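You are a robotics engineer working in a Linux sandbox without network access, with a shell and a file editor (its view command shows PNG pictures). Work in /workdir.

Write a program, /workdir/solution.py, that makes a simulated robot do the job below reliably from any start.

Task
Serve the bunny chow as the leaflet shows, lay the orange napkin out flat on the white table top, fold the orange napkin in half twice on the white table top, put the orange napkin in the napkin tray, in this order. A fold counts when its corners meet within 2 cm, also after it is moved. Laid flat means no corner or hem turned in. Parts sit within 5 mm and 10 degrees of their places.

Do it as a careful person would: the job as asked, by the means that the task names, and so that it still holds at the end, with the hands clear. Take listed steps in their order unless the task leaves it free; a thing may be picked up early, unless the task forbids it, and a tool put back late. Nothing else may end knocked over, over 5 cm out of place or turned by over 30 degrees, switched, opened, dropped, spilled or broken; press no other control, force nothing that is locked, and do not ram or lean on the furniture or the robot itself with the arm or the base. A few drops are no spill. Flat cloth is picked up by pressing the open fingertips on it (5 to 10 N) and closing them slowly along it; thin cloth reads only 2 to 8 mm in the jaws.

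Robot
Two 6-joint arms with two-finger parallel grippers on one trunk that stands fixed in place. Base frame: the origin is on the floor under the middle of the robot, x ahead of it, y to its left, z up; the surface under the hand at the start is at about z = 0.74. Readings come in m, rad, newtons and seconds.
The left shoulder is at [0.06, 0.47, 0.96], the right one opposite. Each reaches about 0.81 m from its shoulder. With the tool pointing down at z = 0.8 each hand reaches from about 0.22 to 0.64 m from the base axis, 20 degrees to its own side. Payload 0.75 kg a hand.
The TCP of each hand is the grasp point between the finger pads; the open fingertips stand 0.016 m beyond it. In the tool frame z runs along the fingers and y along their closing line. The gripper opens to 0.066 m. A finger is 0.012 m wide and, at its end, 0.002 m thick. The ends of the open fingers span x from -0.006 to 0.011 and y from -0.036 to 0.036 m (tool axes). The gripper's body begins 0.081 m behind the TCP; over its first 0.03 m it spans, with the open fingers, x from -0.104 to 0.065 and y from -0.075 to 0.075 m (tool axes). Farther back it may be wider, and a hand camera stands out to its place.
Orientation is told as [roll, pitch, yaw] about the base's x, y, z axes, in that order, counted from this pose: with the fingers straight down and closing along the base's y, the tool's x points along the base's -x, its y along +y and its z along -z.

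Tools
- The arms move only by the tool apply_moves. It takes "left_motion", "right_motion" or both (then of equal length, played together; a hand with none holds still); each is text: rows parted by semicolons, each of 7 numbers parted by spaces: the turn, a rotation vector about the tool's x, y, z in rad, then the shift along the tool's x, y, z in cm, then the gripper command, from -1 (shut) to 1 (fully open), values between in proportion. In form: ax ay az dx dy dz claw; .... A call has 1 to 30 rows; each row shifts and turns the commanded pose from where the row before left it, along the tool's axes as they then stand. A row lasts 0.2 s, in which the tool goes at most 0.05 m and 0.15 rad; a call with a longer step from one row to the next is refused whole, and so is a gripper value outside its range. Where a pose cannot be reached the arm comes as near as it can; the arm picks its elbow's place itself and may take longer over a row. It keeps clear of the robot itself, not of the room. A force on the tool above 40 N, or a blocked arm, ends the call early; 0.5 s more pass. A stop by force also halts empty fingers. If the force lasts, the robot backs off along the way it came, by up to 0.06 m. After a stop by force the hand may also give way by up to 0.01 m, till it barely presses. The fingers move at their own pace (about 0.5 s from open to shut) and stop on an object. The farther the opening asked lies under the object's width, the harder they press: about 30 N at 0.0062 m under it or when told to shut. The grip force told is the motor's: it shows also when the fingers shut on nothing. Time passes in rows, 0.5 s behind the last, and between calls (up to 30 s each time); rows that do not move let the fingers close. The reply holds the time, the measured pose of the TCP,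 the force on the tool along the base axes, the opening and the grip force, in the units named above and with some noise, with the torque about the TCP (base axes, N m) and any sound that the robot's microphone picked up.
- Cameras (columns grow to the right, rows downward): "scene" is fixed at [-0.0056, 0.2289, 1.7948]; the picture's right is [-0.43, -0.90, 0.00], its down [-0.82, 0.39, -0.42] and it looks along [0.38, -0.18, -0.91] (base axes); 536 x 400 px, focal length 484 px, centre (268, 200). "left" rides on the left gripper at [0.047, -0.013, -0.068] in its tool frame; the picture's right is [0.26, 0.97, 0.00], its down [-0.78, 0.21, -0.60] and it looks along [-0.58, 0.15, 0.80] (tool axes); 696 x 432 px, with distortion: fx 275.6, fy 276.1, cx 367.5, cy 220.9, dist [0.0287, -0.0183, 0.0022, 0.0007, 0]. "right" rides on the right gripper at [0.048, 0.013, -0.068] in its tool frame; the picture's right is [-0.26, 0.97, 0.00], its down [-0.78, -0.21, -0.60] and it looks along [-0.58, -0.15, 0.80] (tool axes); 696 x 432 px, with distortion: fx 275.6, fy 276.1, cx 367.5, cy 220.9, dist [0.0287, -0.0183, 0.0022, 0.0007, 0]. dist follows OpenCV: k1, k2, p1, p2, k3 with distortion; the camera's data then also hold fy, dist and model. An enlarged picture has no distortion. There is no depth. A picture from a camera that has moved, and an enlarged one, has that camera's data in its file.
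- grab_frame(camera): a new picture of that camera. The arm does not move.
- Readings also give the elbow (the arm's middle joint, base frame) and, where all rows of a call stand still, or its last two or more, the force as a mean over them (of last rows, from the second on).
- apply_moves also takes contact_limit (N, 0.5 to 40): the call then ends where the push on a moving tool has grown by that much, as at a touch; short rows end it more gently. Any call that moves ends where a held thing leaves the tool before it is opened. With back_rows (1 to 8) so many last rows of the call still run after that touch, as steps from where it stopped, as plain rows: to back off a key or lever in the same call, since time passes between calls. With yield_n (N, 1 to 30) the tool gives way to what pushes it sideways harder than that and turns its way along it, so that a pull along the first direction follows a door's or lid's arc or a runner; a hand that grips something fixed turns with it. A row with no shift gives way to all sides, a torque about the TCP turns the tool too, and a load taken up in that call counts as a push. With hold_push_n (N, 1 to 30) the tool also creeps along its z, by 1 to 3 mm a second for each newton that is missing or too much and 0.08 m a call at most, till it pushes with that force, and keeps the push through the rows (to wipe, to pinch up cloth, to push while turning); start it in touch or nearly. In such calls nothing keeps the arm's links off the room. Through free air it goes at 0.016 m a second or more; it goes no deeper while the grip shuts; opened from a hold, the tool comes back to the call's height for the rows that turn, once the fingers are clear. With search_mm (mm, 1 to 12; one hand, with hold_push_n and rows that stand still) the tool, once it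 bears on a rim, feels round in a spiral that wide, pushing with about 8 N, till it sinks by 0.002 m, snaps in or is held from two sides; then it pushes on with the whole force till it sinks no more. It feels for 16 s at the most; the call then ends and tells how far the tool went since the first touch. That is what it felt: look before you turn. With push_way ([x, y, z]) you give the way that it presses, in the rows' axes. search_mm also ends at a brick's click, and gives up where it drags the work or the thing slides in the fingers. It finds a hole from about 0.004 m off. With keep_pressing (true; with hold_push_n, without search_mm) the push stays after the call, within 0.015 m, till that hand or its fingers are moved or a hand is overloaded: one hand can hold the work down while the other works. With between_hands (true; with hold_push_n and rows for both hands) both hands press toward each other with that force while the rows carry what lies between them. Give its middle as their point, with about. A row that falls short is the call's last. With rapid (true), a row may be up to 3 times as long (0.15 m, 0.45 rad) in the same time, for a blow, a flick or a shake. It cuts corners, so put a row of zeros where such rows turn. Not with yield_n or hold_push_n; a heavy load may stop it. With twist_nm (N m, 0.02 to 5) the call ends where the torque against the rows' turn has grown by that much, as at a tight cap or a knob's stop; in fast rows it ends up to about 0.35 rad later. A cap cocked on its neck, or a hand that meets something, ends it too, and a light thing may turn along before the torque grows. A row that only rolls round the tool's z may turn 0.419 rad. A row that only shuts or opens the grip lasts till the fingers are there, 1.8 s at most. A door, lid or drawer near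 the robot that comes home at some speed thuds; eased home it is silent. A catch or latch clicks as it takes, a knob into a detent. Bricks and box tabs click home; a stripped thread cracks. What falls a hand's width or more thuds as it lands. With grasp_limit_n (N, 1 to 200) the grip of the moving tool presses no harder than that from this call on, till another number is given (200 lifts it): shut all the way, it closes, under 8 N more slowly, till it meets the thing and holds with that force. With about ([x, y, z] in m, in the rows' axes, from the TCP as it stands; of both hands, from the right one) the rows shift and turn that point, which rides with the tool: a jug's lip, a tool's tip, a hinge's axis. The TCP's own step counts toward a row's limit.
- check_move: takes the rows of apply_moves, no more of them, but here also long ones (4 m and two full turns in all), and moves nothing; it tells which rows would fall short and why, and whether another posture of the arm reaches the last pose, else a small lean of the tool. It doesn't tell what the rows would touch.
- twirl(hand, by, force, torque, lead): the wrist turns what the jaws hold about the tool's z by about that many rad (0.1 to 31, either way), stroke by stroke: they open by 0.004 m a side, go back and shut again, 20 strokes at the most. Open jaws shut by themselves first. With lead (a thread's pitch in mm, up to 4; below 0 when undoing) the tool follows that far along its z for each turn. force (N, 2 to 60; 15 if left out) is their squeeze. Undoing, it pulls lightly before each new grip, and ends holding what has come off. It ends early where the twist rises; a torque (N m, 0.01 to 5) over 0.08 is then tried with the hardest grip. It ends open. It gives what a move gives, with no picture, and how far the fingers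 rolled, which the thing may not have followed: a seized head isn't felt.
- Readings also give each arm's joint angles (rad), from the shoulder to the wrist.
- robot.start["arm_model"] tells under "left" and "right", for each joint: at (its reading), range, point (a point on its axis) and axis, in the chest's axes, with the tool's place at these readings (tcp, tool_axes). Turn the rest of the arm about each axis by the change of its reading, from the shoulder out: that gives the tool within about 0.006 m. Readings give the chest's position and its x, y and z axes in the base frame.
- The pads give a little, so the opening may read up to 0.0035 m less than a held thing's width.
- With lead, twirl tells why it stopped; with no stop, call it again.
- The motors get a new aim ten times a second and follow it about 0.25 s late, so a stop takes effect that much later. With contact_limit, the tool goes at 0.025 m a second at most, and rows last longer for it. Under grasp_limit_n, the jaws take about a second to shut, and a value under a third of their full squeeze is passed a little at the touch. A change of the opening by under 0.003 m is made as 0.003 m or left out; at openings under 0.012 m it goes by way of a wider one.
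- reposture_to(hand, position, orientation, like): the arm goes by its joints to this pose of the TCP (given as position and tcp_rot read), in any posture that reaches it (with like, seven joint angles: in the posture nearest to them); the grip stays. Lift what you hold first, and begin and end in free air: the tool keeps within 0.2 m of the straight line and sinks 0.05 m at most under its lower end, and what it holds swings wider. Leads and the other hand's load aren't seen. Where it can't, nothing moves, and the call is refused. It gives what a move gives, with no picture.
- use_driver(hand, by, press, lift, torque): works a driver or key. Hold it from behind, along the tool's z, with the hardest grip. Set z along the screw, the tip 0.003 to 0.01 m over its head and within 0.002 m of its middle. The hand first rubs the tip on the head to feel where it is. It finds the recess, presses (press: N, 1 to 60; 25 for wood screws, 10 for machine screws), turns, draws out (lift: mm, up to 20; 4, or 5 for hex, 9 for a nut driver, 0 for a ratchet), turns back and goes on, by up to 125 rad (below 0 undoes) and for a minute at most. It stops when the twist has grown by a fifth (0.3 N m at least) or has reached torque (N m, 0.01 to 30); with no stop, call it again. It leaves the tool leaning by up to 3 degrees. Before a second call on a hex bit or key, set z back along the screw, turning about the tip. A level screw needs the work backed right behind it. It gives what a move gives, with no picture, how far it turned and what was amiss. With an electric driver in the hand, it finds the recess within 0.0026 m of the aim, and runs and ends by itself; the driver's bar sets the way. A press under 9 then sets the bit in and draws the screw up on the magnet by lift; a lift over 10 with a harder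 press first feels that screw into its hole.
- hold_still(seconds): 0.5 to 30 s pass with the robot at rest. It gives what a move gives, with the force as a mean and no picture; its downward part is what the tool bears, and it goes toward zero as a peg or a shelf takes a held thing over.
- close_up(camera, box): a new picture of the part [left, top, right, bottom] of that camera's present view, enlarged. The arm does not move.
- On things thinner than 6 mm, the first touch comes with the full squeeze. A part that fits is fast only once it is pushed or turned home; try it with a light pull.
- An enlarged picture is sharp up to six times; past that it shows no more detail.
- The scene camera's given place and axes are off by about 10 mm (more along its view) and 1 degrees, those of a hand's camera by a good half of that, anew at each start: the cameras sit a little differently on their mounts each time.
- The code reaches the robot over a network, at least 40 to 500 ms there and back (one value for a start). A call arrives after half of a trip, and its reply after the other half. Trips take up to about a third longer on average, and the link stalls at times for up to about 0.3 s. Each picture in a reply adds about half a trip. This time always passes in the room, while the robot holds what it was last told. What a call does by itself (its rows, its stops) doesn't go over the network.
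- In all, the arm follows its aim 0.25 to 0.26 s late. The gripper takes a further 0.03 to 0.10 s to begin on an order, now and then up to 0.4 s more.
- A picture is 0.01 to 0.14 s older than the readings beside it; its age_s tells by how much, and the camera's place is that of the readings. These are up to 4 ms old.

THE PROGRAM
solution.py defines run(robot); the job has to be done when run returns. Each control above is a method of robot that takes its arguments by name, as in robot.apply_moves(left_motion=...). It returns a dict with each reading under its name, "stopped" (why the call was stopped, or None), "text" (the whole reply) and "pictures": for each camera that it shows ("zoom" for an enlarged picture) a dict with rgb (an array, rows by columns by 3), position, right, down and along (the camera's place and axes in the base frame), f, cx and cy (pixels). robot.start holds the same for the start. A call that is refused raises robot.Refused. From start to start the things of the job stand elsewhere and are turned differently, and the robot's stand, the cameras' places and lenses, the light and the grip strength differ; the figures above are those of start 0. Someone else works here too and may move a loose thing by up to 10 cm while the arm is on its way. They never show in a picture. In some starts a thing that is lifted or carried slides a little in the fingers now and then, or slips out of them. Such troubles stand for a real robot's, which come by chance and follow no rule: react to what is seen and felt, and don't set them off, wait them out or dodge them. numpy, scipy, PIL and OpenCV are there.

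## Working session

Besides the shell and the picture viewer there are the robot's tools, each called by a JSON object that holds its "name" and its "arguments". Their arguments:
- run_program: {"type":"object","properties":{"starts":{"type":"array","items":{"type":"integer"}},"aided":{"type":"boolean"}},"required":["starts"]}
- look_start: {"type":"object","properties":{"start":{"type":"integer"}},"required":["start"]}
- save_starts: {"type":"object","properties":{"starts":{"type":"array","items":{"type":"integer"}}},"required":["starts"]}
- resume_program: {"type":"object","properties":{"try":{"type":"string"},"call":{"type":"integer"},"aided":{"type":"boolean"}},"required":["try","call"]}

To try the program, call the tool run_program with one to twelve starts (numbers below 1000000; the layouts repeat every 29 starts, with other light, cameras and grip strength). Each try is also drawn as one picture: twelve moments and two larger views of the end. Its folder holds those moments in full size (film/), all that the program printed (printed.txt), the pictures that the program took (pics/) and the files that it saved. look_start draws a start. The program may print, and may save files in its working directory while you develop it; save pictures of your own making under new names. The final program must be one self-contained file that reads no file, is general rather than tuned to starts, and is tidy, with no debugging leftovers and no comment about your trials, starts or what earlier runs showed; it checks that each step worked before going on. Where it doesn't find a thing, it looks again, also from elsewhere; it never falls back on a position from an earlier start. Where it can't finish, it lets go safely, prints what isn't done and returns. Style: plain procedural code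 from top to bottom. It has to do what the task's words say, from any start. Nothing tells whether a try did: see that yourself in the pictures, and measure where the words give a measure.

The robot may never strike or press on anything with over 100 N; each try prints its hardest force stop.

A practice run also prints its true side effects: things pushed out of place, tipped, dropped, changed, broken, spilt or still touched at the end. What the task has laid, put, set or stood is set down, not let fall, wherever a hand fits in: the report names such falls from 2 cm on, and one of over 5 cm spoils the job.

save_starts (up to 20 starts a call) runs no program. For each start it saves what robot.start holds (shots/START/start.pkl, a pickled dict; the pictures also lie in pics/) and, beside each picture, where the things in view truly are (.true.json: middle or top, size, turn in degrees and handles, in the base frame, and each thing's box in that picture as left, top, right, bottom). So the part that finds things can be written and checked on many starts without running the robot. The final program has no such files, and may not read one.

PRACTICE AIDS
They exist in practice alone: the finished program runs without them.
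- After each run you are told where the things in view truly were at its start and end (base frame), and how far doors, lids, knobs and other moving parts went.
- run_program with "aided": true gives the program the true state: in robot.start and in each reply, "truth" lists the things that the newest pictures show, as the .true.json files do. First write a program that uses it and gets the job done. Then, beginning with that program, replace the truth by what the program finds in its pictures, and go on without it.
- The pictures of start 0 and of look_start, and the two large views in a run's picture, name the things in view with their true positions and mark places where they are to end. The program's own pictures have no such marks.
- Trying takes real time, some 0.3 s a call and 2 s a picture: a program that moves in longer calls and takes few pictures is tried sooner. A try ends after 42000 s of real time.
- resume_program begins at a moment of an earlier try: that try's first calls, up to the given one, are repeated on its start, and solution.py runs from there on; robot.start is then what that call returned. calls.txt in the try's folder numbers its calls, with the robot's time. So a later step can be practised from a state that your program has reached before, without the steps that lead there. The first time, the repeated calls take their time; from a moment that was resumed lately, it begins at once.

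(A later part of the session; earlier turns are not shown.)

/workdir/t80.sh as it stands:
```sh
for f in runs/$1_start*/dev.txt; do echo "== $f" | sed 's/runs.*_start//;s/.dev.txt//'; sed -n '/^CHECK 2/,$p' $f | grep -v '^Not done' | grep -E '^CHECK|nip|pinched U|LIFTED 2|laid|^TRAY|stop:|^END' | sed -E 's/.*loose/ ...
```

{"name": "run_program", "arguments": {"starts": [118,119,120,98,101,96,100,115,117,116,99,111], "aided": true}}

```text
start 118: the program ran to its end; ended at 1096 s after 707 calls; force stops 0; side effects: none; picture: runs/196_start118/film.png
truly, at the start (base frame, m): serving board middle [0.314, -0.221, 0.748], turned 91.0 degrees; curry-filled loaf middle [0.547, -0.224, 0.77], turned 0.0 degrees; bread plug middle [0.465, -0.168, 0.752], turned 75.0 degrees; sambal spoon middle [0.489, -0.012, 0.746], turned 53.0 degrees; carrot sambal dish middle [0.495, -0.325, 0.756], turned 16.0 degrees; chutney dish middle [0.372, -0.393, 0.756], turned 81.0 degrees; raita dish middle [0.533, -0.417, 0.756], turned -43.0 degrees; orange napkin middle [0.443, 0.175, 0.763], its own corners [[0.427, 0.206, 0.741], [0.385, 0.115, 0.762], [0.442, 0.046, 0.741], [0.521, 0.225, 0.744]], 27% lying open; white table top top [0.506, 0.04, 0.74], turned -90.0 degrees; tray top [0.346, 0.463, 0.745], turned -79.0 degrees; leaflet middle [0.714, -0.152, 0.873], turned -89.0 degrees
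truly, at the end (base frame, m): serving board middle [0.319, -0.284, 0.748], turned 94.0 degrees; curry-filled loaf middle [0.324, -0.348, 0.779], turned 94.0 degrees; bread plug middle [0.322, -0.35, 0.812], turned 94.0 degrees; sambal spoon middle [0.372, -0.243, 0.755], turned 94.0 degrees; carrot sambal dish middle [0.268, -0.275, 0.765], turned -161.0 degrees; chutney dish middle [0.264, -0.212, 0.765], turned 167.0 degrees; raita dish middle [0.32, -0.24, 0.765], turned 65.0 degrees; orange napkin middle [0.4, 0.015, 0.749], its own corners [[0.495, 0.014, 0.741], [0.437, 0.015, 0.741], [0.456, -0.07, 0.744], [0.462, -0.065, 0.743]], 29% lying open; white table top top [0.506, 0.04, 0.74], turned -90.0 degrees; tray top [0.346, 0.463, 0.745], turned -79.0 degrees; napkin tray middle [0.346, 0.463, 0.754], turned -79.0 degrees; leaflet middle [0.714, -0.152, 0.873], turned -89.0 degrees

start 119: the program ran to its end; ended at 878 s after 576 calls; force stops 0; side effects: none; picture: runs/196_start119/film.png
truly, at the start (base frame, m): serving board middle [0.263, -0.196, 0.748], turned -91.0 degrees; curry-filled loaf middle [0.436, -0.282, 0.77], turned 85.0 degrees; bread plug middle [0.407, 0.0, 0.752], turned 158.0 degrees; sambal spoon middle [0.424, -0.1, 0.746], turned -175.0 degrees; carrot sambal dish middle [0.399, -0.385, 0.756], turned -76.0 degrees; chutney dish middle [0.389, -0.163, 0.756], turned 176.0 degrees; raita dish middle [0.343, -0.473, 0.756], turned 29.0 degrees; orange napkin middle [0.373, 0.183, 0.758], its own corners [[0.348, 0.197, 0.741], [0.331, 0.107, 0.746], [0.41, 0.06, 0.743], [0.429, 0.27, 0.741]], 30% lying open; white table top top [0.456, 0.04, 0.74], turned -90.0 degrees; tray top [0.365, 0.44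, 0.745], turned -117.0 degrees; leaflet middle [0.654, -0.123, 0.873], turned -88.0 degrees
truly, at the end (base frame, m): serving board middle [0.291, -0.28, 0.748], turned -88.0 degrees; curry-filled loaf middle [0.289, -0.217, 0.779], turned 91.0 degrees; bread plug middle [0.29, -0.218, 0.812], turned 91.0 degrees; sambal spoon middle [0.234, -0.323, 0.755], turned -89.0 degrees; carrot sambal dish middle [0.34, -0.291, 0.765], turned -167.0 degrees; chutney dish middle [0.342, -0.355, 0.765], turned 86.0 degrees; raita dish middle [0.287, -0.325, 0.765], turned 119.0 degrees; orange napkin middle [0.398, 0.054, 0.742], its own corners [[0.299, 0.195, 0.741], [0.244, -0.083, 0.741], [0.54, -0.101, 0.741], [0.545, 0.194, 0.745]], 98% lying open; white table top top [0.456, 0.04, 0.74], turned -90.0 degrees; tray top [0.365, 0.44, 0.745], turned -117.0 degrees; napkin tray middle [0.365, 0.44, 0.754], turned -117.0 degrees; leaflet middle [0.654, -0.123, 0.873], turned -88.0 degrees

start 120: the program ran to its end; ended at 741 s after 489 calls; force stops 0; side effects: none; picture: runs/196_start120/film.png
truly, at the start (base frame, m): serving board middle [0.306, -0.225, 0.748], turned -90.0 degrees; curry-filled loaf middle [0.489, -0.283, 0.77], turned -157.0 degrees; bread plug middle [0.54, -0.162, 0.752], turned 11.0 degrees; sambal spoon middle [0.498, -0.047, 0.746], turned 32.0 degrees; carrot sambal dish middle [0.386, -0.446, 0.756], turned -2.0 degrees; chutney dish middle [0.38, -0.026, 0.756], turned 93.0 degrees; raita dish middle [0.306, -0.435, 0.756], turned -119.0 degrees; orange napkin middle [0.464, 0.106, 0.757], its own corners [[0.443, 0.14, 0.74], [0.389, 0.057, 0.761], [0.429, -0.034, 0.742], [0.568, 0.156, 0.741]],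 36% lying open; white table top top [0.506, -0.01, 0.74], turned -90.0 degrees; tray top [0.449, 0.347, 0.745], turned -73.0 degrees; leaflet middle [0.716, -0.152, 0.873], turned -88.0 degrees; napkin tray middle [0.449, 0.347, 0.754], turned -73.0 degrees
truly, at the end (base frame, m): serving board middle [0.304, -0.281, 0.748], turned -90.0 degrees; curry-filled loaf middle [0.306, -0.218, 0.779], turned 89.0 degrees; bread plug middle [0.308, -0.218, 0.812], turned -90.0 degrees; sambal spoon middle [0.249, -0.319, 0.755], turned -91.0 degrees; carrot sambal dish middle [0.353, -0.293, 0.765], turned -93.0 degrees; chutney dish middle [0.353, -0.357, 0.765], turned 4.0 degrees; raita dish middle [0.301, -0.325, 0.765], turned -74.0 degrees; orange napkin middle [0.446, 0.344, 0.747], its own corners [[0.404, 0.255, 0.748], [0.398, 0.255, 0.748], [0.397, 0.26, 0.747], [0.403, 0.258, 0.749]], 27% lying open; white table top top [0.506, -0.01, 0.74], turned -90.0 degrees; tray top [0.449, 0.347, 0.745], turned -73.0 degrees; napkin tray middle [0.449, 0.347, 0.754], turned -73.0 degrees

start 98: the program ran to its end; ended at 883 s after 519 calls; force stops 0; side effects: none; picture: runs/196_start98/film.png
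truly, at the start (base frame, m): serving board middle [0.331, -0.171, 0.748], turned -87.0 degrees; curry-filled loaf middle [0.585, -0.171, 0.77], turned 12.0 degrees; bread plug middle [0.614, -0.347, 0.752], turned -130.0 degrees; sambal spoon middle [0.515, -0.032, 0.746], turned 78.0 degrees; carrot sambal dish middle [0.469, -0.132, 0.756], turned 95.0 degrees; chutney dish middle [0.465, -0.326, 0.756], turned -104.0 degrees; raita dish middle [0.425, -0.479, 0.756], turned -96.0 degrees; orange napkin middle [0.429, 0.175, 0.762], its own corners [[0.419, 0.213, 0.741], [0.424, 0.091, 0.744], [0.427, 0.04, 0.741], [0.511, 0.244, 0.744]], 28% lying open; white table top top [0.556, 0.04, 0.74], turned -90.0 degrees; tray top [0.355, 0.346, 0.745], turned -91.0 degrees; leaflet middle [0.761, -0.127, 0.873], turned -90.0 degrees; napkin tray middle [0.355, 0.346, 0.754], turned -91.0 degrees
truly, at the end (base frame, m): serving board middle [0.336, -0.274, 0.748], turned -88.0 degrees; curry-filled loaf middle [0.333, -0.209, 0.779], turned -88.0 degrees; bread plug middle [0.334, -0.209, 0.812], turned 92.0 degrees; sambal spoon middle [0.28, -0.318, 0.755], turned -89.0 degrees; carrot sambal dish middle [0.386, -0.284, 0.765], turned 127.0 degrees; chutney dish middle [0.388, -0.348, 0.765], turned 168.0 degrees; raita dish middle [0.333, -0.318, 0.765], turned -126.0 degrees; orange napkin middle [0.347, 0.34, 0.747], its own corners [[0.279, 0.269, 0.75], [0.277, 0.269, 0.749], [0.279, 0.27, 0.748], [0.279, 0.27, 0.753]], 26% lying open; white table top top [0.556, 0.04, 0.74], turned -90.0 degrees; tray top [0.355, 0.346, 0.745], turned -91.0 degrees; napkin tray middle [0.355, 0.346, 0.754], turned -91.0 degrees

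start 101: the program ran to its end; ended at 1027 s after 586 calls; force stops 0; side effects: none; picture: runs/196_start101/film.png
truly, at the start (base frame, m): serving board middle [0.342, -0.11, 0.748], turned -89.0 degrees; curry-filled loaf middle [0.513, -0.287, 0.77], turned -31.0 degrees; bread plug middle [0.606, -0.083, 0.752], turned 174.0 degrees; sambal spoon middle [0.574, 0.01, 0.746], turned -164.0 degrees; carrot sambal dish middle [0.433, -0.435, 0.756], turned -149.0 degrees; chutney dish middle [0.612, -0.211, 0.756], turned -106.0 degrees; raita dish middle [0.633, -0.367, 0.756], turned -51.0 degrees; orange napkin middle [0.487, 0.172, 0.758], its own corners [[0.466, 0.178, 0.74], [0.434, 0.091, 0.757], [0.5, 0.05, 0.741], [0.572, 0.255, 0.741]], 31% lying open; white table top top [0.556, 0.04, 0.74], turned -90.0 degrees; tray top [0.516, 0.475, 0.745], turned -113.0 degrees
truly, at the end (base frame, m): serving board middle [0.356, -0.271, 0.748], turned -87.0 degrees; curry-filled loaf middle [0.352, -0.208, 0.779], turned 93.0 degrees; bread plug middle [0.351, -0.208, 0.812], turned -88.0 degrees; sambal spoon middle [0.302, -0.317, 0.755], turned -87.0 degrees; carrot sambal dish middle [0.406, -0.28, 0.765], turned -147.0 degrees; chutney dish middle [0.409, -0.344, 0.765], turned -134.0 degrees; raita dish middle [0.354, -0.316, 0.765], turned -49.0 degrees; orange napkin middle [0.365, -0.008, 0.744], its own corners [[0.441, -0.076, 0.745], [0.438, -0.075, 0.744], [0.416, -0.082, 0.741], [0.434, -0.075, 0.746]], 26% lying open; white table top top [0.556, 0.04, 0.74], turned -90.0 degrees; tray top [0.516, 0.475, 0.745], turned -113.0 degrees; napkin tray middle [0.516, 0.475, 0.754], turned -113.0 degrees; leaflet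 middle [0.765, -0.085, 0.873], turned -92.0 degrees

start 96: the program ran to its end; ended at 756 s after 501 calls; force stops 0; side effects: none; picture: runs/196_start96/film.png
truly, at the start (base frame, m): serving board middle [0.245, -0.292, 0.748], turned -82.0 degrees; curry-filled loaf middle [0.466, -0.352, 0.77], turned 116.0 degrees; bread plug middle [0.443, -0.255, 0.752], turned 169.0 degrees; sambal spoon middle [0.468, -0.148, 0.746], turned 15.0 degrees; carrot sambal dish middle [0.403, -0.448, 0.756], turned 95.0 degrees; chutney dish middle [0.485, -0.489, 0.756], turned 12.0 degrees; raita dish middle [0.353, -0.537, 0.756], turned -30.0 degrees; orange napkin middle [0.353, 0.073, 0.758], its own corners [[0.319, 0.087, 0.741], [0.363, -0.029, 0.757], [0.4, -0.047, 0.741], [0.4, 0.174, 0.741]], 33% lying open; white table top top [0.456, -0.06, 0.74], turned -90.0 degrees; tray top [0.358, 0.328, 0.745], turned -99.0 degrees; leaflet middle [0.644, -0.21, 0.873], turned -90.0 degrees; napkin tray middle [0.358, 0.328, 0.754], turned -99.0 degrees
truly, at the end (base frame, m): serving board middle [0.281, -0.289, 0.748], turned -81.0 degrees; curry-filled loaf middle [0.273, -0.226, 0.779], turned 99.0 degrees; bread plug middle [0.272, -0.227, 0.812], turned 99.0 degrees; sambal spoon middle [0.231, -0.338, 0.755], turned -81.0 degrees; carrot sambal dish middle [0.332, -0.293, 0.765], turned 12.0 degrees; chutney dish middle [0.343, -0.356, 0.765], turned -69.0 degrees; raita dish middle [0.285, -0.334, 0.765], turned -126.0 degrees; orange napkin middle [0.353, 0.323, 0.747], its own corners [[0.274, 0.264, 0.748], [0.274, 0.263, 0.746], [0.276, 0.267, 0.746], [0.277, 0.264, 0.749]], 27% lying open; white table top top [0.456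, -0.06, 0.74], turned -90.0 degrees; tray top [0.358, 0.328, 0.745], turned -99.0 degrees; napkin tray middle [0.358, 0.328, 0.754], turned -99.0 degrees

start 100: the program ran to its end; ended at 965 s after 582 calls; force stops 0; side effects: none; picture: runs/196_start100/film.png
truly, at the start (base frame, m): serving board middle [0.319, -0.219, 0.748], turned -88.0 degrees; curry-filled loaf middle [0.512, -0.316, 0.77], turned -111.0 degrees; bread plug middle [0.318, -0.527, 0.752], turned -5.0 degrees; sambal spoon middle [0.523, -0.102, 0.746], turned -70.0 degrees; carrot sambal dish middle [0.562, -0.445, 0.756], turned 80.0 degrees; chutney dish middle [0.366, -0.397, 0.756], turned -163.0 degrees; raita dish middle [0.291, -0.387, 0.756], turned 123.0 degrees; orange napkin middle [0.392, 0.056, 0.756], its own corners [[0.351, 0.074, 0.74], [0.337, 0.007, 0.755], [0.47, -0.067, 0.741], [0.454, 0.163, 0.743]], 35% lying open; white table top top [0.506, -0.01, 0.74], turned -90.0 degrees; tray top [0.331, 0.303, 0.745], turned -92.0 degrees; leaflet middle [0.692, -0.094, 0.873], turned -95.0 degrees; napkin tray middle [0.331, 0.303, 0.754], turned -92.0 degrees
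truly, at the end (base frame, m): serving board middle [0.323, -0.303, 0.748], turned -86.0 degrees; curry-filled loaf middle [0.318, -0.241, 0.779], turned 94.0 degrees; bread plug middle [0.319, -0.241, 0.812], turned 93.0 degrees; sambal spoon middle [0.269, -0.348, 0.755], turned -86.0 degrees; carrot sambal dish middle [0.373, -0.312, 0.765], turned 85.0 degrees; chutney dish middle [0.377, -0.375, 0.765], turned 142.0 degrees; raita dish middle [0.321, -0.347, 0.765], turned 82.0 degrees; orange napkin middle [0.33, 0.302, 0.75], its own corners [[0.278, 0.21, 0.747], [0.294, 0.209, 0.746], [0.245, 0.251, 0.746], [0.245, 0.256, 0.75]], 30% lying open; white table top top [0.506, -0.01, 0.74], turned -90.0 degrees; tray top [0.331, 0.303, 0.745], turned -92.0 degrees; napkin tray middle [0.331, 0.303, 0.754], turned -92.0 degrees

start 115: the program ran to its end; ended at 921 s after 549 calls; force stops 0; side effects: none; picture: runs/196_start115/film.png
truly, at the start (base frame, m): serving board middle [0.245, -0.225, 0.748], turned -81.0 degrees; curry-filled loaf middle [0.487, -0.409, 0.77], turned 21.0 degrees; bread plug middle [0.398, -0.298, 0.752], turned 39.0 degrees; sambal spoon middle [0.42, -0.154, 0.746], turned 109.0 degrees; carrot sambal dish middle [0.228, -0.439, 0.756], turned -165.0 degrees; chutney dish middle [0.511, -0.301, 0.756], turned 32.0 degrees; raita dish middle [0.501, -0.161, 0.756], turned -27.0 degrees; orange napkin middle [0.323, 0.099, 0.759], its own corners [[0.299, 0.117, 0.74], [0.271, 0.044, 0.749], [0.338, -0.029, 0.741], [0.404, 0.162, 0.741]], 30% lying open; white table top top [0.456, -0.01, 0.74], turned -90.0 degrees; tray top [0.395, 0.43, 0.745], turned -99.0 degrees; leaflet middle [0.663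, -0.126, 0.873], turned -90.0 degrees
truly, at the end (base frame, m): serving board middle [0.299, -0.276, 0.748], turned -79.0 degrees; curry-filled loaf middle [0.289, -0.214, 0.779], turned 101.0 degrees; bread plug middle [0.289, -0.215, 0.812], turned 101.0 degrees; sambal spoon middle [0.251, -0.327, 0.755], turned -80.0 degrees; carrot sambal dish middle [0.351, -0.277, 0.765], turned 114.0 degrees; chutney dish middle [0.362, -0.341, 0.765], turned -49.0 degrees; raita dish middle [0.304, -0.32, 0.765], turned -113.0 degrees; orange napkin middle [0.389, 0.42, 0.748], its own corners [[0.308, 0.358, 0.746], [0.313, 0.357, 0.746], [0.313, 0.36, 0.746], [0.31, 0.359, 0.747]], 27% lying open; white table top top [0.456, -0.01, 0.74], turned -90.0 degrees; tray top [0.395, 0.43, 0.745], turned -99.0 degrees; napkin tray middle [0.395, 0.43, 0.754], turned -99.0 degrees

start 117: the program ran to its end; ended at 1011 s after 538 calls; force stops 0; side effects: none; picture: runs/196_start117/film.png
truly, at the start (base frame, m): serving board middle [0.341, -0.168, 0.748], turned -96.0 degrees; curry-filled loaf middle [0.492, -0.443, 0.77], turned 79.0 degrees; bread plug middle [0.586, 0.037, 0.752], turned -86.0 degrees; sambal spoon middle [0.469, -0.121, 0.746], turned 88.0 degrees; carrot sambal dish middle [0.535, -0.325, 0.756], turned -18.0 degrees; chutney dish middle [0.553, -0.059, 0.756], turned -13.0 degrees; raita dish middle [0.334, -0.352, 0.756], turned 115.0 degrees; orange napkin middle [0.475, 0.188, 0.755], its own corners [[0.447, 0.202, 0.74], [0.418, 0.111, 0.76], [0.496, 0.051, 0.741], [0.566, 0.292, 0.741]], 38% lying open; white table top top [0.556, 0.04, 0.74], turned -90.0 degrees; tray top [0.38, 0.401, 0.745], turned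 -88.0 degrees; napkin tray middle [0.38, 0.401, 0.754], turned -88.0 degrees
truly, at the end (base frame, m): serving board middle [0.329, -0.287, 0.748], turned -95.0 degrees; curry-filled loaf middle [0.335, -0.225, 0.779], turned -95.0 degrees; bread plug middle [0.335, -0.225, 0.812], turned -95.0 degrees; sambal spoon middle [0.269, -0.323, 0.755], turned -97.0 degrees; carrot sambal dish middle [0.377, -0.303, 0.765], turned -84.0 degrees; chutney dish middle [0.372, -0.368, 0.765], turned -95.0 degrees; raita dish middle [0.321, -0.331, 0.765], turned 128.0 degrees; orange napkin middle [0.38, -0.008, 0.743], its own corners [[0.453, -0.075, 0.745], [0.451, -0.076, 0.745], [0.444, -0.078, 0.745], [0.452, -0.075, 0.746]], 25% lying open; white table top top [0.556, 0.04, 0.74], turned -90.0 degrees; tray top [0.38, 0.401, 0.745], turned -88.0 degrees; napkin tray middle [0.38, 0.401, 0.754], turned -88.0 degrees; leaflet middle [0.769, -0.15, 0.873], turned -91.0 degrees

start 116: the program ran to its end; ended at 859 s after 596 calls; force stops 0; side effects: none; picture: runs/196_start116/film.png
truly, at the start (base frame, m): serving board middle [0.292, -0.208, 0.748], turned -93.0 degrees; curry-filled loaf middle [0.448, -0.098, 0.77], turned 59.0 degrees; bread plug middle [0.383, 0.008, 0.752], turned -14.0 degrees; sambal spoon middle [0.485, -0.198, 0.746], turned -155.0 degrees; carrot sambal dish middle [0.55, -0.083, 0.756], turned 143.0 degrees; chutney dish middle [0.382, -0.402, 0.756], turned -6.0 degrees; raita dish middle [0.277, -0.375, 0.756], turned -136.0 degrees; orange napkin middle [0.471, 0.186, 0.759], its own corners [[0.447, 0.205, 0.741], [0.422, 0.133, 0.749], [0.506, 0.051, 0.741], [0.531, 0.258, 0.743]], 28% lying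 open; white table top top [0.506, 0.04, 0.74], turned -90.0 degrees; tray top [0.389, 0.428, 0.745], turned -78.0 degrees; napkin tray middle [0.389, 0.428, 0.754], turned -78.0 degrees; leaflet middle [0.715, -0.168, 0.873], turned -92.0 degrees
truly, at the end (base frame, m): serving board middle [0.295, -0.27, 0.748], turned -91.0 degrees; curry-filled loaf middle [0.294, -0.207, 0.779], turned -91.0 degrees; bread plug middle [0.294, -0.208, 0.812], turned 90.0 degrees; sambal spoon middle [0.239, -0.309, 0.755], turned -91.0 degrees; carrot sambal dish middle [0.346, -0.282, 0.765], turned -172.0 degrees; chutney dish middle [0.344, -0.346, 0.765], turned -98.0 degrees; raita dish middle [0.29, -0.314, 0.765], turned 133.0 degrees; orange napkin middle [0.377, 0.418, 0.748], its own corners [[0.321, 0.334, 0.749], [0.324, 0.335, 0.746], [0.321, 0.339, 0.746], [0.318, 0.342, 0.751]], 26% lying open; white table top top [0.506, 0.04, 0.74], turned -90.0 degrees; tray top [0.389, 0.428, 0.745], turned -78.0 degrees; napkin tray middle [0.389, 0.428, 0.754], turned -78.0 degrees

start 99: the program ran to its end; ended at 850 s after 510 calls; force stops 0; side effects: none; picture: runs/196_start99/film.png
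truly, at the start (base frame, m): serving board middle [0.354, -0.242, 0.748], turned -80.0 degrees; curry-filled loaf middle [0.327, -0.578, 0.77], turned -21.0 degrees; bread plug middle [0.589, -0.322, 0.752], turned -62.0 degrees; sambal spoon middle [0.563, -0.186, 0.746], turned -64.0 degrees; carrot sambal dish middle [0.591, -0.488, 0.756], turned -33.0 degrees; chutney dish middle [0.441, -0.539, 0.756], turned 61.0 degrees; raita dish middle [0.382, -0.466, 0.756], turned 83.0 degrees; orange napkin middle [0.511, 0.106, 0.76], its own corners [[0.489, 0.116, 0.74], [0.452, 0.057, 0.756], [0.509, -0.024, 0.741], [0.598, 0.18, 0.744]], 30% lying open; white table top top [0.556, -0.06, 0.74], turned -90.0 degrees; tray top [0.466, 0.298, 0.745], turned -106.0 degrees; napkin tray middle [0.466, 0.298, 0.754], turned -106.0 degrees; leaflet middle [0.754, -0.231, 0.873], turned -89.0 degrees
truly, at the end (base frame, m): serving board middle [0.366, -0.329, 0.748], turned -79.0 degrees; curry-filled loaf middle [0.355, -0.267, 0.779], turned 101.0 degrees; bread plug middle [0.355, -0.269, 0.812], turned 101.0 degrees; sambal spoon middle [0.318, -0.379, 0.755], turned -79.0 degrees; carrot sambal dish middle [0.417, -0.331, 0.765], turned -111.0 degrees; chutney dish middle [0.429, -0.394, 0.765], turned -18.0 degrees; raita dish middle [0.37, -0.373, 0.765], turned -176.0 degrees; orange napkin middle [0.452, 0.295, 0.748], its own corners [[0.368, 0.243, 0.747], [0.367, 0.243, 0.746], [0.37, 0.251, 0.746], [0.369, 0.249, 0.753]], 26% lying open; white table top top [0.556, -0.06, 0.74], turned -90.0 degrees; tray top [0.466, 0.298, 0.745], turned -106.0 degrees; napkin tray middle [0.466, 0.298, 0.754], turned -106.0 degrees

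start 111: the program ran to its end; ended at 850 s after 597 calls; force stops 0; side effects: none; picture: runs/196_start111/film.png
truly, at the start (base frame, m): serving board middle [0.301, -0.174, 0.748], turned -85.0 degrees; curry-filled loaf middle [0.42, -0.516, 0.77], turned 106.0 degrees; bread plug middle [0.519, -0.351, 0.752], turned -130.0 degrees; sambal spoon middle [0.487, -0.124, 0.746], turned 130.0 degrees; carrot sambal dish middle [0.539, -0.265, 0.756], turned 80.0 degrees; chutney dish middle [0.46, -0.429, 0.756], turned -13.0 degrees; raita dish middle [0.274, -0.422, 0.756], turned 12.0 degrees; orange napkin middle [0.45, 0.039, 0.76], its own corners [[0.435, 0.068, 0.74], [0.382, -0.013, 0.743], [0.426, -0.08, 0.741], [0.549, 0.125, 0.741]], 32% lying open; white table top top [0.506, -0.06, 0.74], turned -90.0 degrees; tray top [0.371, 0.346, 0.745], turned -53.0 degrees; leaflet middle [0.702, -0.267, 0.873], turned -94.0 degrees; napkin tray middle [0.371, 0.346, 0.754], turned -53.0 degrees
truly, at the end (base frame, m): serving board middle [0.305, -0.296, 0.748], turned -83.0 degrees; curry-filled loaf middle [0.297, -0.233, 0.779], turned -83.0 degrees; bread plug middle [0.298, -0.233, 0.812], turned 97.0 degrees; sambal spoon middle [0.253, -0.342, 0.755], turned -84.0 degrees; carrot sambal dish middle [0.356, -0.301, 0.765], turned 40.0 degrees; chutney dish middle [0.363, -0.365, 0.765], turned -96.0 degrees; raita dish middle [0.305, -0.34, 0.765], turned 81.0 degrees; orange napkin middle [0.379, 0.345, 0.748], its own corners [[0.374, 0.245, 0.749], [0.374, 0.246, 0.746], [0.369, 0.251, 0.746], [0.365, 0.248, 0.748]], 27% lying open; white table top top [0.506, -0.06, 0.74], turned -90.0 degrees; tray top [0.371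, 0.346, 0.745], turned -53.0 degrees; napkin tray middle [0.371, 0.346, 0.754], turned -53.0 degrees
```

```bash
cd /workdir; bash t80.sh 196
```

```text
== 100
 |CHECK 2 true 7 excess [-3. 6.] unfilled 0.037 hump 7
 [14,14] nip [8.4/0,7.5/0] [411] the held thing left 
 nip [2.7/23,2.4/0] | U 29 L 25  |seen [[117,119],[124,127]] true [114 126 110 133] [0.0027,0.0024] False | laid [27,24] -32,-60,12 -37,-57,18 -9,-12,3 max 70 | laid [27,24] -36,-55,3 -38,-52,9 -7,-8,1 max 66 |CHECK 4 true 66 excess [14. 23.] unfilled 0.176 hump 9 |TRAY max 67 |TRAY max 66 |TRAY max 67 |TRAY max 68 |END 964.4
== 101
 |CHECK 2 true 8 excess [-1. 3.] unfilled 0.049 hump 7
 [15,16] nip [7.7/0,9.0/0] nip [3.5/6,2.9/12] | U 34 L 36  |seen [[119,119],[124,117]] true [120 111 123 115] [0.0035,0.0029] True | laid [35,29] -20,-7,1 -22,-2,3 -19,-6,5 max 22 | laid [35,29] -20,-5,3 -23,-4,4 -20,-7,5 max 24 |CHECK 4 true 26 excess [-1. 1.] unfilled 0.028 hump 17 |END 1025.7
== 111
 |CHECK 2 true 2 excess [-2. 0.] unfilled 0.028 hump 4
 [15,15] nip [8.1/0,8.1/0] nip [3.2/6,3.0/7] | U 48 L 39  |seen [[121,120],[118,117]] true [108 110 110 123] [0.0032,0.003] True | laid [32,30] -13,-4,0 -17,1,4 3,13,1 max 23 | laid [32,30] -13,-3,0 -17,0,4 4,12,0 max 24 |CHECK 4 true 22 excess [ 7. 11.] unfilled 0.076 hump 9 |TRAY max 10 |END 850.1
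== 115
 |CHECK 2 true 3 excess [1. 2.] unfilled 0.066 hump 7
 [14,14] nip [7.9/0,8.0/1] nip [3.7/9,3.4/9] | U 31 L 31  |seen [[122,117],[122,121]] true [117 116 120 117] [0.0037,0.0034] True | laid [36,36] -9,-6,0 -12,0,0 -10,-2,1 max 12 | laid [36,35] -8,-3,0 -10,1,0 -8,-1,1 max 10 |CHECK 4 true 9 excess [2. 3.] unfilled 0.043 hump 12 |TRAY max 5 |END 920.7
== 116
 |CHECK 2 true 5 excess [-1. 1.] unfilled 0.032 hump 5
 [15,15] nip [8.4/0,7.7/0] nip [2.1/1,2.4/1] | U 31 L 29  |seen [[136,124],[125,133]] true [116 119 126 132] [0.0021,0.0024] True
 [15,15] nip [7.3/0,7.7/2] [505] the held thing left 
 nip [3.5/4,2.8/11] | U 59 L 32  |seen [[120,117],[123,118]] true [121 87 117 114] [0.0035,0.0028] False | [511] the held thing left  | [516] the held thing left  | laid [35,24] -12,-7,0 -8,4,3 8,6,6 max 26 | [520] the held thing left  | [528] the held thing left  | laid [35,24] -8,-3,0 -7,1,3 8,3,6 max 18 |CHECK 4 true 14 excess [3. 3.] unfilled 0.062 hump 14 |TRAY max 10 |END 859.2
== 117
 |CHECK 2 true 28 excess [-1. 4.] unfilled 0.052 hump 11
 [14,14] nip [8.4/0,8.0/0] nip [4.0/8,2.4/3] | U 30 L 3  |seen [[126,120],[125,128]] true [111 124 121 132] [0.004,0.0024] True
 [14,14] nip [8.8/0,8.8/0] nip [3.6/8,4.0/12] | U 20 L 16  |seen [[119,119],[122,124]] true [117 123 117 119] [0.0036,0.004] True | laid [36,40] -6,-1,0 -9,-1,1 -10,0,2 max 10 | laid [36,40] -6,-2,0 -9,-3,0 -10,-3,1 max 11 |CHECK 4 true 9 excess [1. 3.] unfilled 0.047 hump 9 |END 1010.1
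== 118
 |CHECK 2 true 7 excess [-1. 0.] unfilled 0.028 hump 5
 [16,15] nip [8.0/0,8.5/0] [425] the held thing left 
 nip [2.3/28,2.5/1] | U 29 L 12  | [426] the held thing left  |seen [[121,125],[129,133]] true [122 124 127 143] [0.0035,0.0025] False
 [16,16] nip [8.3/0,8.0/0] [463] the held thing left 
 nip [5.5/2,2.5/1] | U 16 L 11  | [465] the held thing left  |seen [[123,125],[126,135]] true [120 120 125 143] [0.0044,0.0025] False | [471] the held thing left  | [472] the held thing left  | [473] the held thing left  | [474] the held thing left  | [475] the held thing left  | [477] the held thing left  | [478] the held thing left 
 [16,16] nip [8.5/0,11.0/14] [529] the held thing left 
 nip [2.5/23,9.9/23] | U 27 L 30  | [531] the held thing left  |seen [[122,129],[125,127]] true [118 103 110 127] [0.0041,0.0099] False | [538] the held thing left  | [542] the held thing left  | [544] the held thing left  | [545] the held thing left 
 [16,14] nip [8.5/0,7.8/0] [595] the held thing left 
 nip [2.5/28,2.3/1] | U 15 L 13  |seen [[122,121],[124,131]] true [119 117 103 132] [0.0025,0.0025] False
 [15,15] nip [8.0/0,7.6/0] nip [3.9/7,2.5/0] | U 26 L 15  |seen [[124,122],[122,135]] true [118 117 96 137] [0.0039,0.0025] False | laid [39,25] 27,-79,-6 -25,-75,-6 -15,-14,-6 max 84 | laid [39,25] 30,-81,-2 -27,-91,-2 -6,-6,-1 max 95 |CHECK 4 true 93 excess [24. 29.] unfilled 0.231 hump 9 |END 1095.9
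== 119

== 120
 |CHECK 2 true 5 excess [-2. 1.] unfilled 0.034 hump 5
 [16,14] nip [8.7/0,8.1/0] nip [4.0/7,3.1/5] | U 38 L 40  |seen [[117,122],[122,123]] true [117 119 120 119] [0.004,0.0031] True | laid [40,34] -10,-1,-1 -20,-6,-2 -19,-7,-1 max 21 | laid [40,34] -9,0,0 -14,-5,-1 -15,-7,1 max 16 |CHECK 4 true 16 excess [1. 1.] unfilled 0.030 hump 10 |TRAY max 9 |END 740.5
== 96
 |CHECK 2 true 6 excess [-2. 2.] unfilled 0.040 hump 5
 [16,15] nip [8.8/0,8.3/1] nip [4.5/6,4.5/8] | U 34 L 33  |seen [[123,122],[123,122]] true [119 114 123 112] [0.0045,0.0045] True | laid [45,45] -11,0,0 -11,2,1 -13,-1,4 max 14 | laid [45,45] -9,1,1 -10,1,2 -12,-2,4 max 13 |CHECK 4 true 10 excess [1. 2.] unfilled 0.046 hump 8 |TRAY max 4 |END 755.9
== 98
 |CHECK 2 true 4 excess [-1. -0.] unfilled 0.039 hump 5
 [15,14] nip [8.0/0,8.4/0] [434] the held thing left 
 nip [4.9/0,3.4/9] | U 33 L 33  | [435] the held thing left  |seen [[122,120],[122,122]] true [119 119 119 120] [0.0038,0.0034] True | laid [38,34] -7,0,1 -7,-2,1 -8,-2,4 max 9 | laid [38,34] -5,2,2 -5,0,3 -6,0,5 max 8 |CHECK 4 true 8 excess [1. 3.] unfilled 0.045 hump 10 |TRAY max 5 |END 882.7
== 99
 |CHECK 2 true 7 excess [-1. 2.] unfilled 0.060 hump 5
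 [16,16] nip [7.8/1,7.2/1] nip [3.4/10,2.8/10] | U 37 L 35  |seen [[119,115],[124,120]] true [117 115 119 118] [0.0034,0.0028] True | laid [34,28] -18,-5,0 -19,-1,0 -17,-1,6 max 19 | laid [34,28] -14,-1,0 -16,-2,0 -14,-3,7 max 16 |CHECK 4 true 16 excess [-0. 1.] unfilled 0.050 hump 11 |TRAY max 9 |END 849.7
```

```bash
cd /workdir; grep -h "stop:" runs/196_start{118,116,100,98}/dev.txt | cut -c1-200 | tail -32; sed -n 463,480p runs/196_start118/calls.txt | cut -c1-200; echo; grep -E "^LAY|^FOLD|^CHECK|LIFTED|touch" runs/196_start119/dev.txt | cut -c1-170
```

```text
   touch [ 1 -1  3] 6N 46 [3 2 3] 7N 46 loose [16, 15] nip ['8.0/0', '8.5/0']   [425] stop: row 4 (left hand): the held thing left the tool; the comman []
   [426] stop: row 2 (left hand): the held thing left the tool; the comman []
   touch [ 0 -1  3] 8N 42 [2 3 3] 8N 40 loose [16, 16] nip ['8.3/0', '8.0/0']   [463] stop: row 4 (left hand): the held thing left the tool; the comman []
   [465] stop: row 1 (left hand): the held thing left the tool; the comman []
   [471] stop: row 1 (left hand): the held thing left the tool; the comman []
   [472] stop: row 2 (left hand): the held thing left the tool; the comman []
   [473] stop: row 2 (left hand): the held thing left the tool; the comman []
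   [474] stop: row 2 (left hand): the held thing left the tool; the comman []
   [475] stop: row 1 (left hand): the held thing left the tool; the comman []
   [477] stop: row 2 (left hand): the held thing left the tool; the comman []
   [478] stop: row 1 (left hand): the held thing left the tool; the comman []
   touch [ 0 -1  4] 8N 48 [1 3 3] 7N 42 loose [16, 16] nip ['8.5/0', '11.0/14']   [529] stop: row 4 (left hand): the held thing left the tool; the comman []
   [531] stop: row 1 (left hand): the held thing left the tool; the comman []
   [538] stop: row 2 (left hand): the held thing left the tool; the comman []
   [542] stop: row 1 (left hand): the held thing left the tool; the comman []
   [544] stop: row 1 (left hand): the held thing left the tool; the comman []
   [545] stop: row 1 (left hand): the held thing left the tool; the comman []
   touch [ 1 -1  4] 7N 44 [-1  1  3] 7N 36 loose [16, 14] nip ['8.5/0', '7.8/0']   [595] stop: row 4 (left hand): the held thing left the tool; the comman []
   [22] stop:  [('left ', "(row 12: the arm would meet the robot's body; short by 0.006 m and 0.017 ")]
   [26] stop:  [('left ', "row 2: the arm can't take that pose from this posture; short by 0.008 m a")]
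   touch [0 0 1] 8N 44 [1 1 4] 7N 44 loose [15, 15] nip ['7.3/0', '7.7/2']   [505] stop: row 4 (left hand): the held thing left the tool; the comman []
   [511] stop: row 7 (right hand): the held thing left the tool; the comma []
   [516] stop: row 3 (right hand): the held thing left the tool; the comma []
   [520] stop: row 4 (right hand): the held thing left the tool; the comma []
   [528] stop: row 4 (right hand): the held thing left the tool; the comma []
   touch [ 0 -1  2] 7N 46 [0 0 3] 7N 47 loose [14, 14] nip ['8.4/0', '7.5/0']   [411] stop: row 4 (left hand): the held thing left the tool; the comman []
   touch [ 0 -1  3] 7N 46 [0 2 3] 7N 48 loose [15, 14] nip ['8.0/0', '8.4/0']   [434] stop: row 4 (left hand): the held thing left the tool; the comman []
   [435] stop: row 2 (left hand): the held thing left the tool; the comman []
463 671.4 s apply_moves
464 673.2 s apply_moves
465 674.5 s apply_moves
466 674.6 s grab_frame
467 674.7 s grab_frame
468 674.9 s grab_frame
469 675.1 s grab_frame
470 676.9 s apply_moves
471 678.4 s apply_moves
472 679.7 s apply_moves
473 681.0 s apply_moves
474 682.5 s apply_moves
475 683.6 s apply_moves
476 685.1 s apply_moves
477 686.3 s apply_moves
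478 687.4 s apply_moves
479 688.9 s apply_moves
480 691.5 s apply_moves

LAY share 0.280 slack 217 [0.69 0.   0.9  0.  ] 348,197,1 331,107,6 410,60,3 429,270,1 open 0.3 top 61 d01,12,23,30,02,13 [92, 92, 211, 109, 150, 190]
   touch [0 0 1] 8N 36 [2 3 5] 6N 36 loose [13, 13] gap [(0.002, 29), (0.0036, 4)] 0 [1, 5]
LAY share 0.879 slack 37 [0.35 0.87 0.89 0.51] 245,182,1 256,-109,1 515,-108,10 518,167,1 open 0.91 top 23 d01,12,23,30,02,13 [291, 259, 275, 273, 396, 381]
LAY share 0.946 slack 27 [0.   0.   0.89 0.81] 245,175,1 250,-119,1 541,-106,4 523,178,1 open 0.98 top 10 d01,12,23,30,02,13 [294, 291, 285, 278, 408, 403]
LAY share 0.895 slack 41 [0.   0.8  0.48 0.71] 245,172,1 254,-118,1 544,-98,4 521,184,1 open 0.97 top 9 d01,12,23,30,02,13 [290, 291, 283, 276, 403, 403]
LAY share 0.819 slack 86 [0.   0.81 0.   0.71] 259,173,1 265,-107,1 547,-74,4 526,200,1 open 0.91 top 10 d01,12,23,30,02,13 [280, 284, 275, 268, 379, 403]
   touch [ 1 -1  2] 9N 36 [2 3 4] 8N 36 loose [13, 12] gap [(0.0048, 4), (0.0016, 29)] 2 [3, 4]
LAY share 0.697 slack 119 [0.41 0.83 0.47 0.  ] 216,132,1 308,-95,1 369,-127,1 470,106,4 open 0.72 top 26 d01,12,23,30,02,13 [245, 69, 254, 255, 301, 258]
   touch [ 2 -5  5] 7N 36 [0 0 2] 9N 36 loose [12, 13] gap [(0.002, 29), (0.0036, 4)] 0 [5, 2]
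LAY share 0.675 slack 125 [0.   0.66 0.44 0.41] 225,177,2 303,-74,3 401,-159,7 429,100,1 open 0.7 top 30 d01,12,23,30,02,13 [263, 130, 261, 218, 379, 215]
   touch [ 1 -2  2] 7N 36 [1 2 3] 8N 36 loose [13, 13] gap [(0.0016, 28), (0.004, 5)] 2 [2, 3]
LAY share 0.889 slack 46 [0.43 0.82 0.89 0.45] 309,192,1 251,-83,1 532,-100,1 536,186,2 open 0.92 top 18 d01,12,23,30,02,13 [281, 282, 286, 227, 367, 392]
LAY share 0.906 slack 41 [0.52 0.84 0.85 0.8 ] 306,197,1 251,-73,1 537,-109,1 540,185,2 open 0.94 top 17 d01,12,23,30,02,13 [276, 288, 294, 234, 383, 387]
```

```bash
cd /workdir; cat src/p4_room.py; cat dev_hooks.py | head -80
```

```text
# ---------------------------------------------------------------- keeping clear

# The hand's body as boxes of (x from, x to, half y, back from, back to), counted from the fingertips.
HAND_BOXES = ((-0.04, 0.028, 0.078, 0.088, 0.122), (0.028, 0.062, 0.024, 0.085, 0.11),
              (-0.12, -0.04, 0.027, 0.11, 0.155), (-0.043, 0.025, 0.04, 0.13, 0.21))
DECK_FRONT, DECK_TOP = 0.165, 0.89


def hand_points(opening):
    """Points on the hand's surface in the tool's axes, the fingers' ends left out."""
    points = [(x, sign * (opening / 2 + y), -back) for back in (0.008, 0.018, 0.03, 0.045, 0.06, 0.075)
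              for x in (-0.005 - 0.4 * back, 0.0, 0.005 + 0.26 * back)
              for y in (0.09 * back, 0.002 + min(0.42 * back, 0.028)) for sign in (-1, 1)]
    for low, high, half, *backs in HAND_BOXES:
        points += [(x, y, -back) for x in np.linspace(low, high, 3) for y in np.linspace(-half, half, 2 + int(half / 0.015))
                   for back in backs]
    return np.array(points)


def clearance(poses, points, skip=()):
    """For each pose, how near these points of the hand come to anything."""
    points = poses[..., None, :3] + points @ np.swapaxes(attitude(poses), -1, -2)
    gaps = [points[..., 2] - TABLE + 0.012, np.maximum(points[..., 0] - DECK_FRONT + 0.01, points[..., 2] - DECK_TOP)]
    gaps += [np.maximum(*distance_to(name, points)) for name in PLACE if name in SIZE and name not in skip]
    if "leaflet" in PLACE:
        aside = np.abs(own_frame(PLACE["leaflet"], points)[..., 1]) - LEAFLET_HALF
        gaps.append(np.max([0.9 * before_leaflet(points), aside, points[..., 2] - TABLE - LEAFLET_HEIGHT], 0) - 0.004)
    return np.min(gaps, 0).min(-1)


def unwound(hand, poses):
    """These poses, with each yaw on the turn that the wrist can take."""
    poses, outward = np.array(poses, float), bearing(hand, poses)
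    poses[..., 5] = outward + wrap(poses[..., 5] - outward)
    return poses


def strain(hand, poses):
    """0 where the arm is at ease, rising to 1 near its limits and to 100 beyond them."""
    q = joints_for(hand, poses)
    room = np.minimum(q - JOINT_LOW, JOINT_HIGH - q).min(-1)
    return np.where(reachable(hand, poses), np.maximum(np.clip(1 - room / 0.2, 0, 1), np.clip(2 - q[..., 2] / 0.4, 0, 1)), 100.0)


def backed(poses, by):
    """These poses, drawn back along the fingers."""
    poses = np.array(poses, float)
    poses[..., :3] -= by * attitude(poses)[..., 2]
    return poses


def combinations(*choices):
    return np.stack(np.meshgrid(*choices, indexing="ij"), -1).reshape(-1, len(choices))


def travel(hand, goal, opening=None, load=None, skip=(), pace=0.03):
    """Go to a pose over whatever lies between; load holds points of what the hand carries."""
    start = ARM[hand]["goal"]
    points = np.vstack([hand_points(OPENING if load is None else gap(hand)), [[0, 0, 0]] if load is None else load])
    best = (-1.0, None)
    for height, pull in combinations(max(start[2], goal[2]) + np.arange(0, 0.15, 0.015), [0.0, 0.1]):
        first, last = np.r_[start[:2], height, start[3:]], np.r_[goal[:2], height, goal[3:]]
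        middle = (first + last) / 2
        middle[0] = max(middle[0] - pull, min(middle[0], 0.32))
        room = clearance(np.vstack([np.linspace(first, middle, 12)[1:], np.linspace(middle, last, 12)[:-1]]), points, skip).min()
        if room > best[0] + 0.003:
            best = (room, [first, middle, last, goal] if pull else [first, last, goal])
        if room > 0.028:
            break
    return glide({hand: best[1]}, pace, opening)


def park(hand):
    if length(ARM[hand]["goal"] - rest_pose(hand)) > 0.01:
        travel(hand, rest_pose(hand))
        renew_aim(hand)


def view_pose(hand, target, distance, slant=0.0):
    """A clear pose from which the hand's camera looks down on this point: as steeply as it can, or with this slant from its own side."""
    target = at_height(target, TABLE)
    yaw = 0.0 if slant else bearing(hand, target) / 2
    angles = combinations(np.array([-0.3, 0.0, 0.3]) - SIDE[hand] * slant, np.arange(-0.7, 0.55, 0.1), yaw + np.arange(-1.2, 1.3, 0.3))
    poses = unwound(hand, aim_camera(hand, target, distance, angles))
    eyes, _ = camera_at(hand, poses[:, :3], attitude(poses), ARM[hand]["fault"])
    cost = (length(unit(eyes - target)[:, :2] - [0.0, SIDE[hand] * slant]) * 3 + np.abs(angles[:, 0] + SIDE[hand] * slant)
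            + np.abs(angles[:, 2] - yaw) * 0.4 + strain(hand, poses)
            + 50 * (clearance(poses, hand_points(OPENING)) < 0.035) + 50 * (poses[:, 2] < TABLE + 0.09))
    return poses[cost.argmin()]


def nearer_hand(point):
    return "left" if point[1] > 0.05 else "right"


def look_at(hand, target, distance, slant=0.0, **carrying):
    park(other(hand))
    travel(hand, view_pose(hand, target, distance, slant), **(carrying or {"opening": OPENING}))
    return look(hand)


# ---------------------------------------------------------------- touching down

def push_felt(hand):
    return JOB["reply"][hand + "_wrist_force"][2] - ARM[hand]["idle"]


def lower(poses, heights):
    """Come down to these poses through these heights, noting at the first what force is felt in free air."""
    for step, height in enumerate(heights):
        creep({hand: raised(pose, height) for hand, pose in poses.items()}, pace=0.012)
        if not step:
            for hand in poses:
                ARM[hand]["idle"] = JOB["reply"][hand + "_wrist_force"][2]


def press(hands, force, deepest=0.004):
    """Lean the shoulders on until the hands push down with this force, or have sunk that far below their goals."""
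    for _ in range(8):
        weak = [hand for hand in hands if push_felt(hand) < force - 1 and where(hand)[2] > ARM[hand]["goal"][2] - deepest]
        if not weak:
            return
        for hand in weak:
            ARM[hand]["lead"][1] += np.clip((force - push_felt(hand)) / 700, 0.002, 0.012)
        play({hand: [np.r_[ARM[hand]["goal"], ARM[hand]["opening"]]] * 2 for hand in weak})


# ---- development hooks
import pickle as _pk, time as _time, copy as _copy, os as _os
np.set_printoptions(precision=4, suppress=True, linewidth=170)
_LOG = []
_DEV = dict(calls=0, n=0, truth={})
_mv = make_view
def make_view(hand, picture):
    v = _mv(hand, picture)
    _LOG.append(dict(hand=hand, picture=picture, reply={k: x for k, x in JOB['reply'].items() if k != 'pictures'}, arm=_copy.deepcopy(ARM), place=_copy.deepcopy(PLACE), level=dict(LEVEL), tag=JOB.get('tag'), truth=_copy.deepcopy(_DEV['truth']), call=_DEV['calls']))
    v['n'] = len(_LOG) - 1
    return v
class _Proxy:
    def __init__(s, r):
        s.r = r; s.start = r.start; s.Refused = r.Refused; s.note(r.start)
    def note(s, reply):
        for t in reply.get('truth', []): _DEV['truth'][t['name']] = t
    def __getattr__(s, k):
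        f = getattr(s.r, k)
        def g(**a):
            r = f(**a); _DEV['calls'] += 1; s.note(r)
            if k == 'apply_moves' and (r['stopped'] or any(' hand' in q for q in r)): print('   [%d] stop:' % _DEV['calls'], (r['stopped'] or '')[11:70], [(q[:5], r[q][7:80]) for q in r if ' hand out' in q])
            return r
        return g
_begin = begin
def begin(robot):
    _begin(_Proxy(robot))
def truth(name):
    for k, t in _DEV['truth'].items():
        if name in k and 'centre' in t: return t
def checkpoint(tag):
    print('checkpoint', tag, 'call', _DEV['calls'], 'time', JOB['reply']['time'])
    _pk.dump(dict(arm=ARM, place=PLACE, level=LEVEL, dev=_DEV, job={k: v for k, v in JOB.items() if k != 'robot'}), open('ck_%s.pkl' % tag, 'wb'))
def restore(robot, run, tag):
    d = _pk.load(open('/workdir/runs/%s/ck_%s.pkl' % (run, tag), 'rb'))
    ARM.update(d['arm']); [a.setdefault('trail', TRAIL.copy()) for a in ARM.values()]; PLACE.update(d['place']); LEVEL.update(d.get('level', {})); JOB.update(d['job']); _DEV.update(d['dev']); JOB['robot'] = _Proxy(robot)
def dump():
    _pk.dump(dict(log=_LOG, jl=_JL, arm=ARM, place=PLACE, start=JOB['robot'].start, job={k: v for k, v in JOB.items() if k not in ('robot', 'reply')}), open('log.pkl', 'wb'))
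def st(tag='', hands=HANDS):
    r = JOB['reply']
    print(tag, 't', r['time'], *['%s %s F%s gap %.4f g%.0f' % (h[0], where(h).round(4), r[h + '_wrist_force'], gap(h), r[h + '_grasp_force']) for h in hands])
def snap(name, cam='scene', at=None, rad=0.3):
    r = JOB['robot']
    if cam == 'scene' and at is not None:
        if 'scene' not in _DEV: _DEV['scene'] = {k: v for k, v in r.grab_frame(camera='scene')['pictures']['scene'].items() if k != 'rgb'}
        p = _DEV['scene']; l = (np.asarray(at) - p['position']) @ camera_axes(p); u, v = l[:2] / l[2] * p['f'] + [p['cx'], p['cy']]; s = rad * p['f'] / l[2]
        p = r.close_up(camera='scene', box=[int(max(0, u - s * 1.34)), int(max(0, v - s)), int(min(536, u + s * 1.34)), int(min(400, v + s))])['pictures']['zoom']
    elif cam == 'scene': p = r.grab_frame(camera=cam)['pictures'][cam]
    else: p = r.grab_frame(camera=cam)['pictures'][cam]; make_view(cam, p)
    _DEV['n'] += 1
    cv2.imwrite('x%02d_%s.png' % (_DEV['n'], name), p['rgb'][..., ::-1])
def nap(tag=''):
    n = truth('orange napkin'); C = np.array(n['own_corners'])
    print(tag, 'nap', n['own_corners'], n['lies_open'], n['top_z'], np.round([np.linalg.norm(C[a] - C[(a + 1) % 4]) for a in range(4)], 3), {k: v for k, v in n.items() if k not in ('own_corners', 'lies_open', 'top_z', 'box', 'name', 'corners', 'centre')}); return C
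def topmap(name, views, c, rad=.22, marks=()):
    pts = at_height(grid(np.asarray(c[:2]) - rad, np.asarray(c[:2]) + rad, rad / 320), TABLE)
    im = np.dstack([from_above(views, [np.where(v['free'], v['rgb'][..., k] / v['white'][k] * 200, np.nan).astype(np.float32) for v in views], pts) for k in (2, 1, 0)])
    im = np.ascontiguousarray(np.clip(np.nan_to_num(im), 0, 255).astype(np.uint8)[::-1, ::-1])
    px = lambda p: (int((c[1] + rad - p[1]) * 320 / rad), int((c[0] + rad - p[0]) * 320 / rad))
    for x in np.arange(0, .9, .1):
        for y in np.arange(-.7, .8, .1): cv2.drawMarker(im, px((x, y)), (255, 0, 0), 0, 7)
    cv2.putText(im, '%.2f %.2f' % tuple(c[:2]), (500, 630), 0, .6, (255, 0, 0), 2)
    t = truth('orange napkin')
    for i, p in enumerate(t['own_corners'] if t else []): cv2.circle(im, px(p), 3, (0, 255, 0), -1); cv2.putText(im, str(i), px(p), 0, .6, (0, 160, 0), 2)
    for p in marks: cv2.circle(im, px(p), 5, (255, 0, 255), 1)
    _DEV['n'] += 1; cv2.imwrite('x%02d_%s.png' % (_DEV['n'], name), im)
_NM={'loaf':'curry','plug':'plug','spoon':'spoon','chutney':'chutney','carrot':'carrot','raita':'raita'}
def seat_truth(n):
    b,t=truth('board'),truth(_NM[n]);B=np.r_[b['centre'][:2],np.radians(b['yaw'])]
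    print('   TRUE',n,((own_frame(B,np.array(t['centre']))-SEATS[n][:2])*1e3).round(1),'yaw',round(np.degrees(wrap(np.radians(t['yaw'])-B[2],PERIOD.get(n,1e-9)))),'tilt',t['tilt'],t['foot_top_z'])
_JL = []
_play0 = play
def play(paths, **o):
    q0 = {h: (inverse(h, *ARM[h]['aim']), read_joints(h)) for h in paths}
    cm = {h: joints_for(h, np.asarray(p)[:, :6]) + ARM[h]['lead'] for h, p in paths.items()}
    r = _play0(paths, **o)
    for h in paths: _JL.append(dict(hand=h, c0=q0[h][0], q0=q0[h][1], cmd=cm[h], q=read_joints(h), ok=r, o=o, call=_DEV['calls'], tag=JOB.get('tag'), F=JOB['reply'][h + '_wrist_force'], gap=gap(h)))
    return r
import builtins as _b
```

```bash
cd /workdir; ls runs/196_start119/*.png | head -30; cat mg.py | head -20; python3 mg.py /tmp/a.png 3 $(ls runs/196_start119/x*_lay.png | sed -n 2,7p) 2>&1 | tail -1
```

```text
runs/196_start119/film.png
runs/196_start119/x01_lay.png
runs/196_start119/x02_lay.png
runs/196_start119/x03_lay.png
runs/196_start119/x04_lay.png
runs/196_start119/x05_lay.png
runs/196_start119/x06_lay.png
runs/196_start119/x07_lay.png
runs/196_start119/x08_lay.png
runs/196_start119/x09_lay.png
# mg.py RUN H glob [index] [crop]: one picture for each start
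import sys,glob,cv2,numpy as np
H=int(sys.argv[2]);ims=[]
for r in sorted(glob.glob('runs/%s_start*'%sys.argv[1]),key=lambda r:int(r.split('start')[1])):
    fs=sorted(glob.glob(r+'/'+sys.argv[3]+'.png'))
    if len(sys.argv)>4 and sys.argv[4]!='all': fs=eval('fs[%s]'%sys.argv[4])
    for f in fs:
        i=cv2.imread(f)
        if len(sys.argv)>5: a,b,c,d=map(int,sys.argv[5].split(','));i=i[b:d,a:c]
        i=cv2.resize(i,(int(H*i.shape[1]/i.shape[0]),H),interpolation=cv2.INTER_AREA);cv2.putText(i,r.split('start')[1]+':'+f.split('/')[-1][1:-4],(2,14),0,.5,(0,160,0),2);ims.append(i)
L=[[]]
for i in ims:
    if sum(k.shape[1] for k in L[-1])+i.shape[1]>2000: L.append([])
    L[-1].append(i)
L=[np.hstack(l) for l in L];W=max(r.shape[1] for r in L)
cv2.imwrite('v/a.png',np.vstack([np.pad(r,((0,0),(0,W-r.shape[1]),(0,0))) for r in L]))
ValueError: need at least one array to concatenate
```

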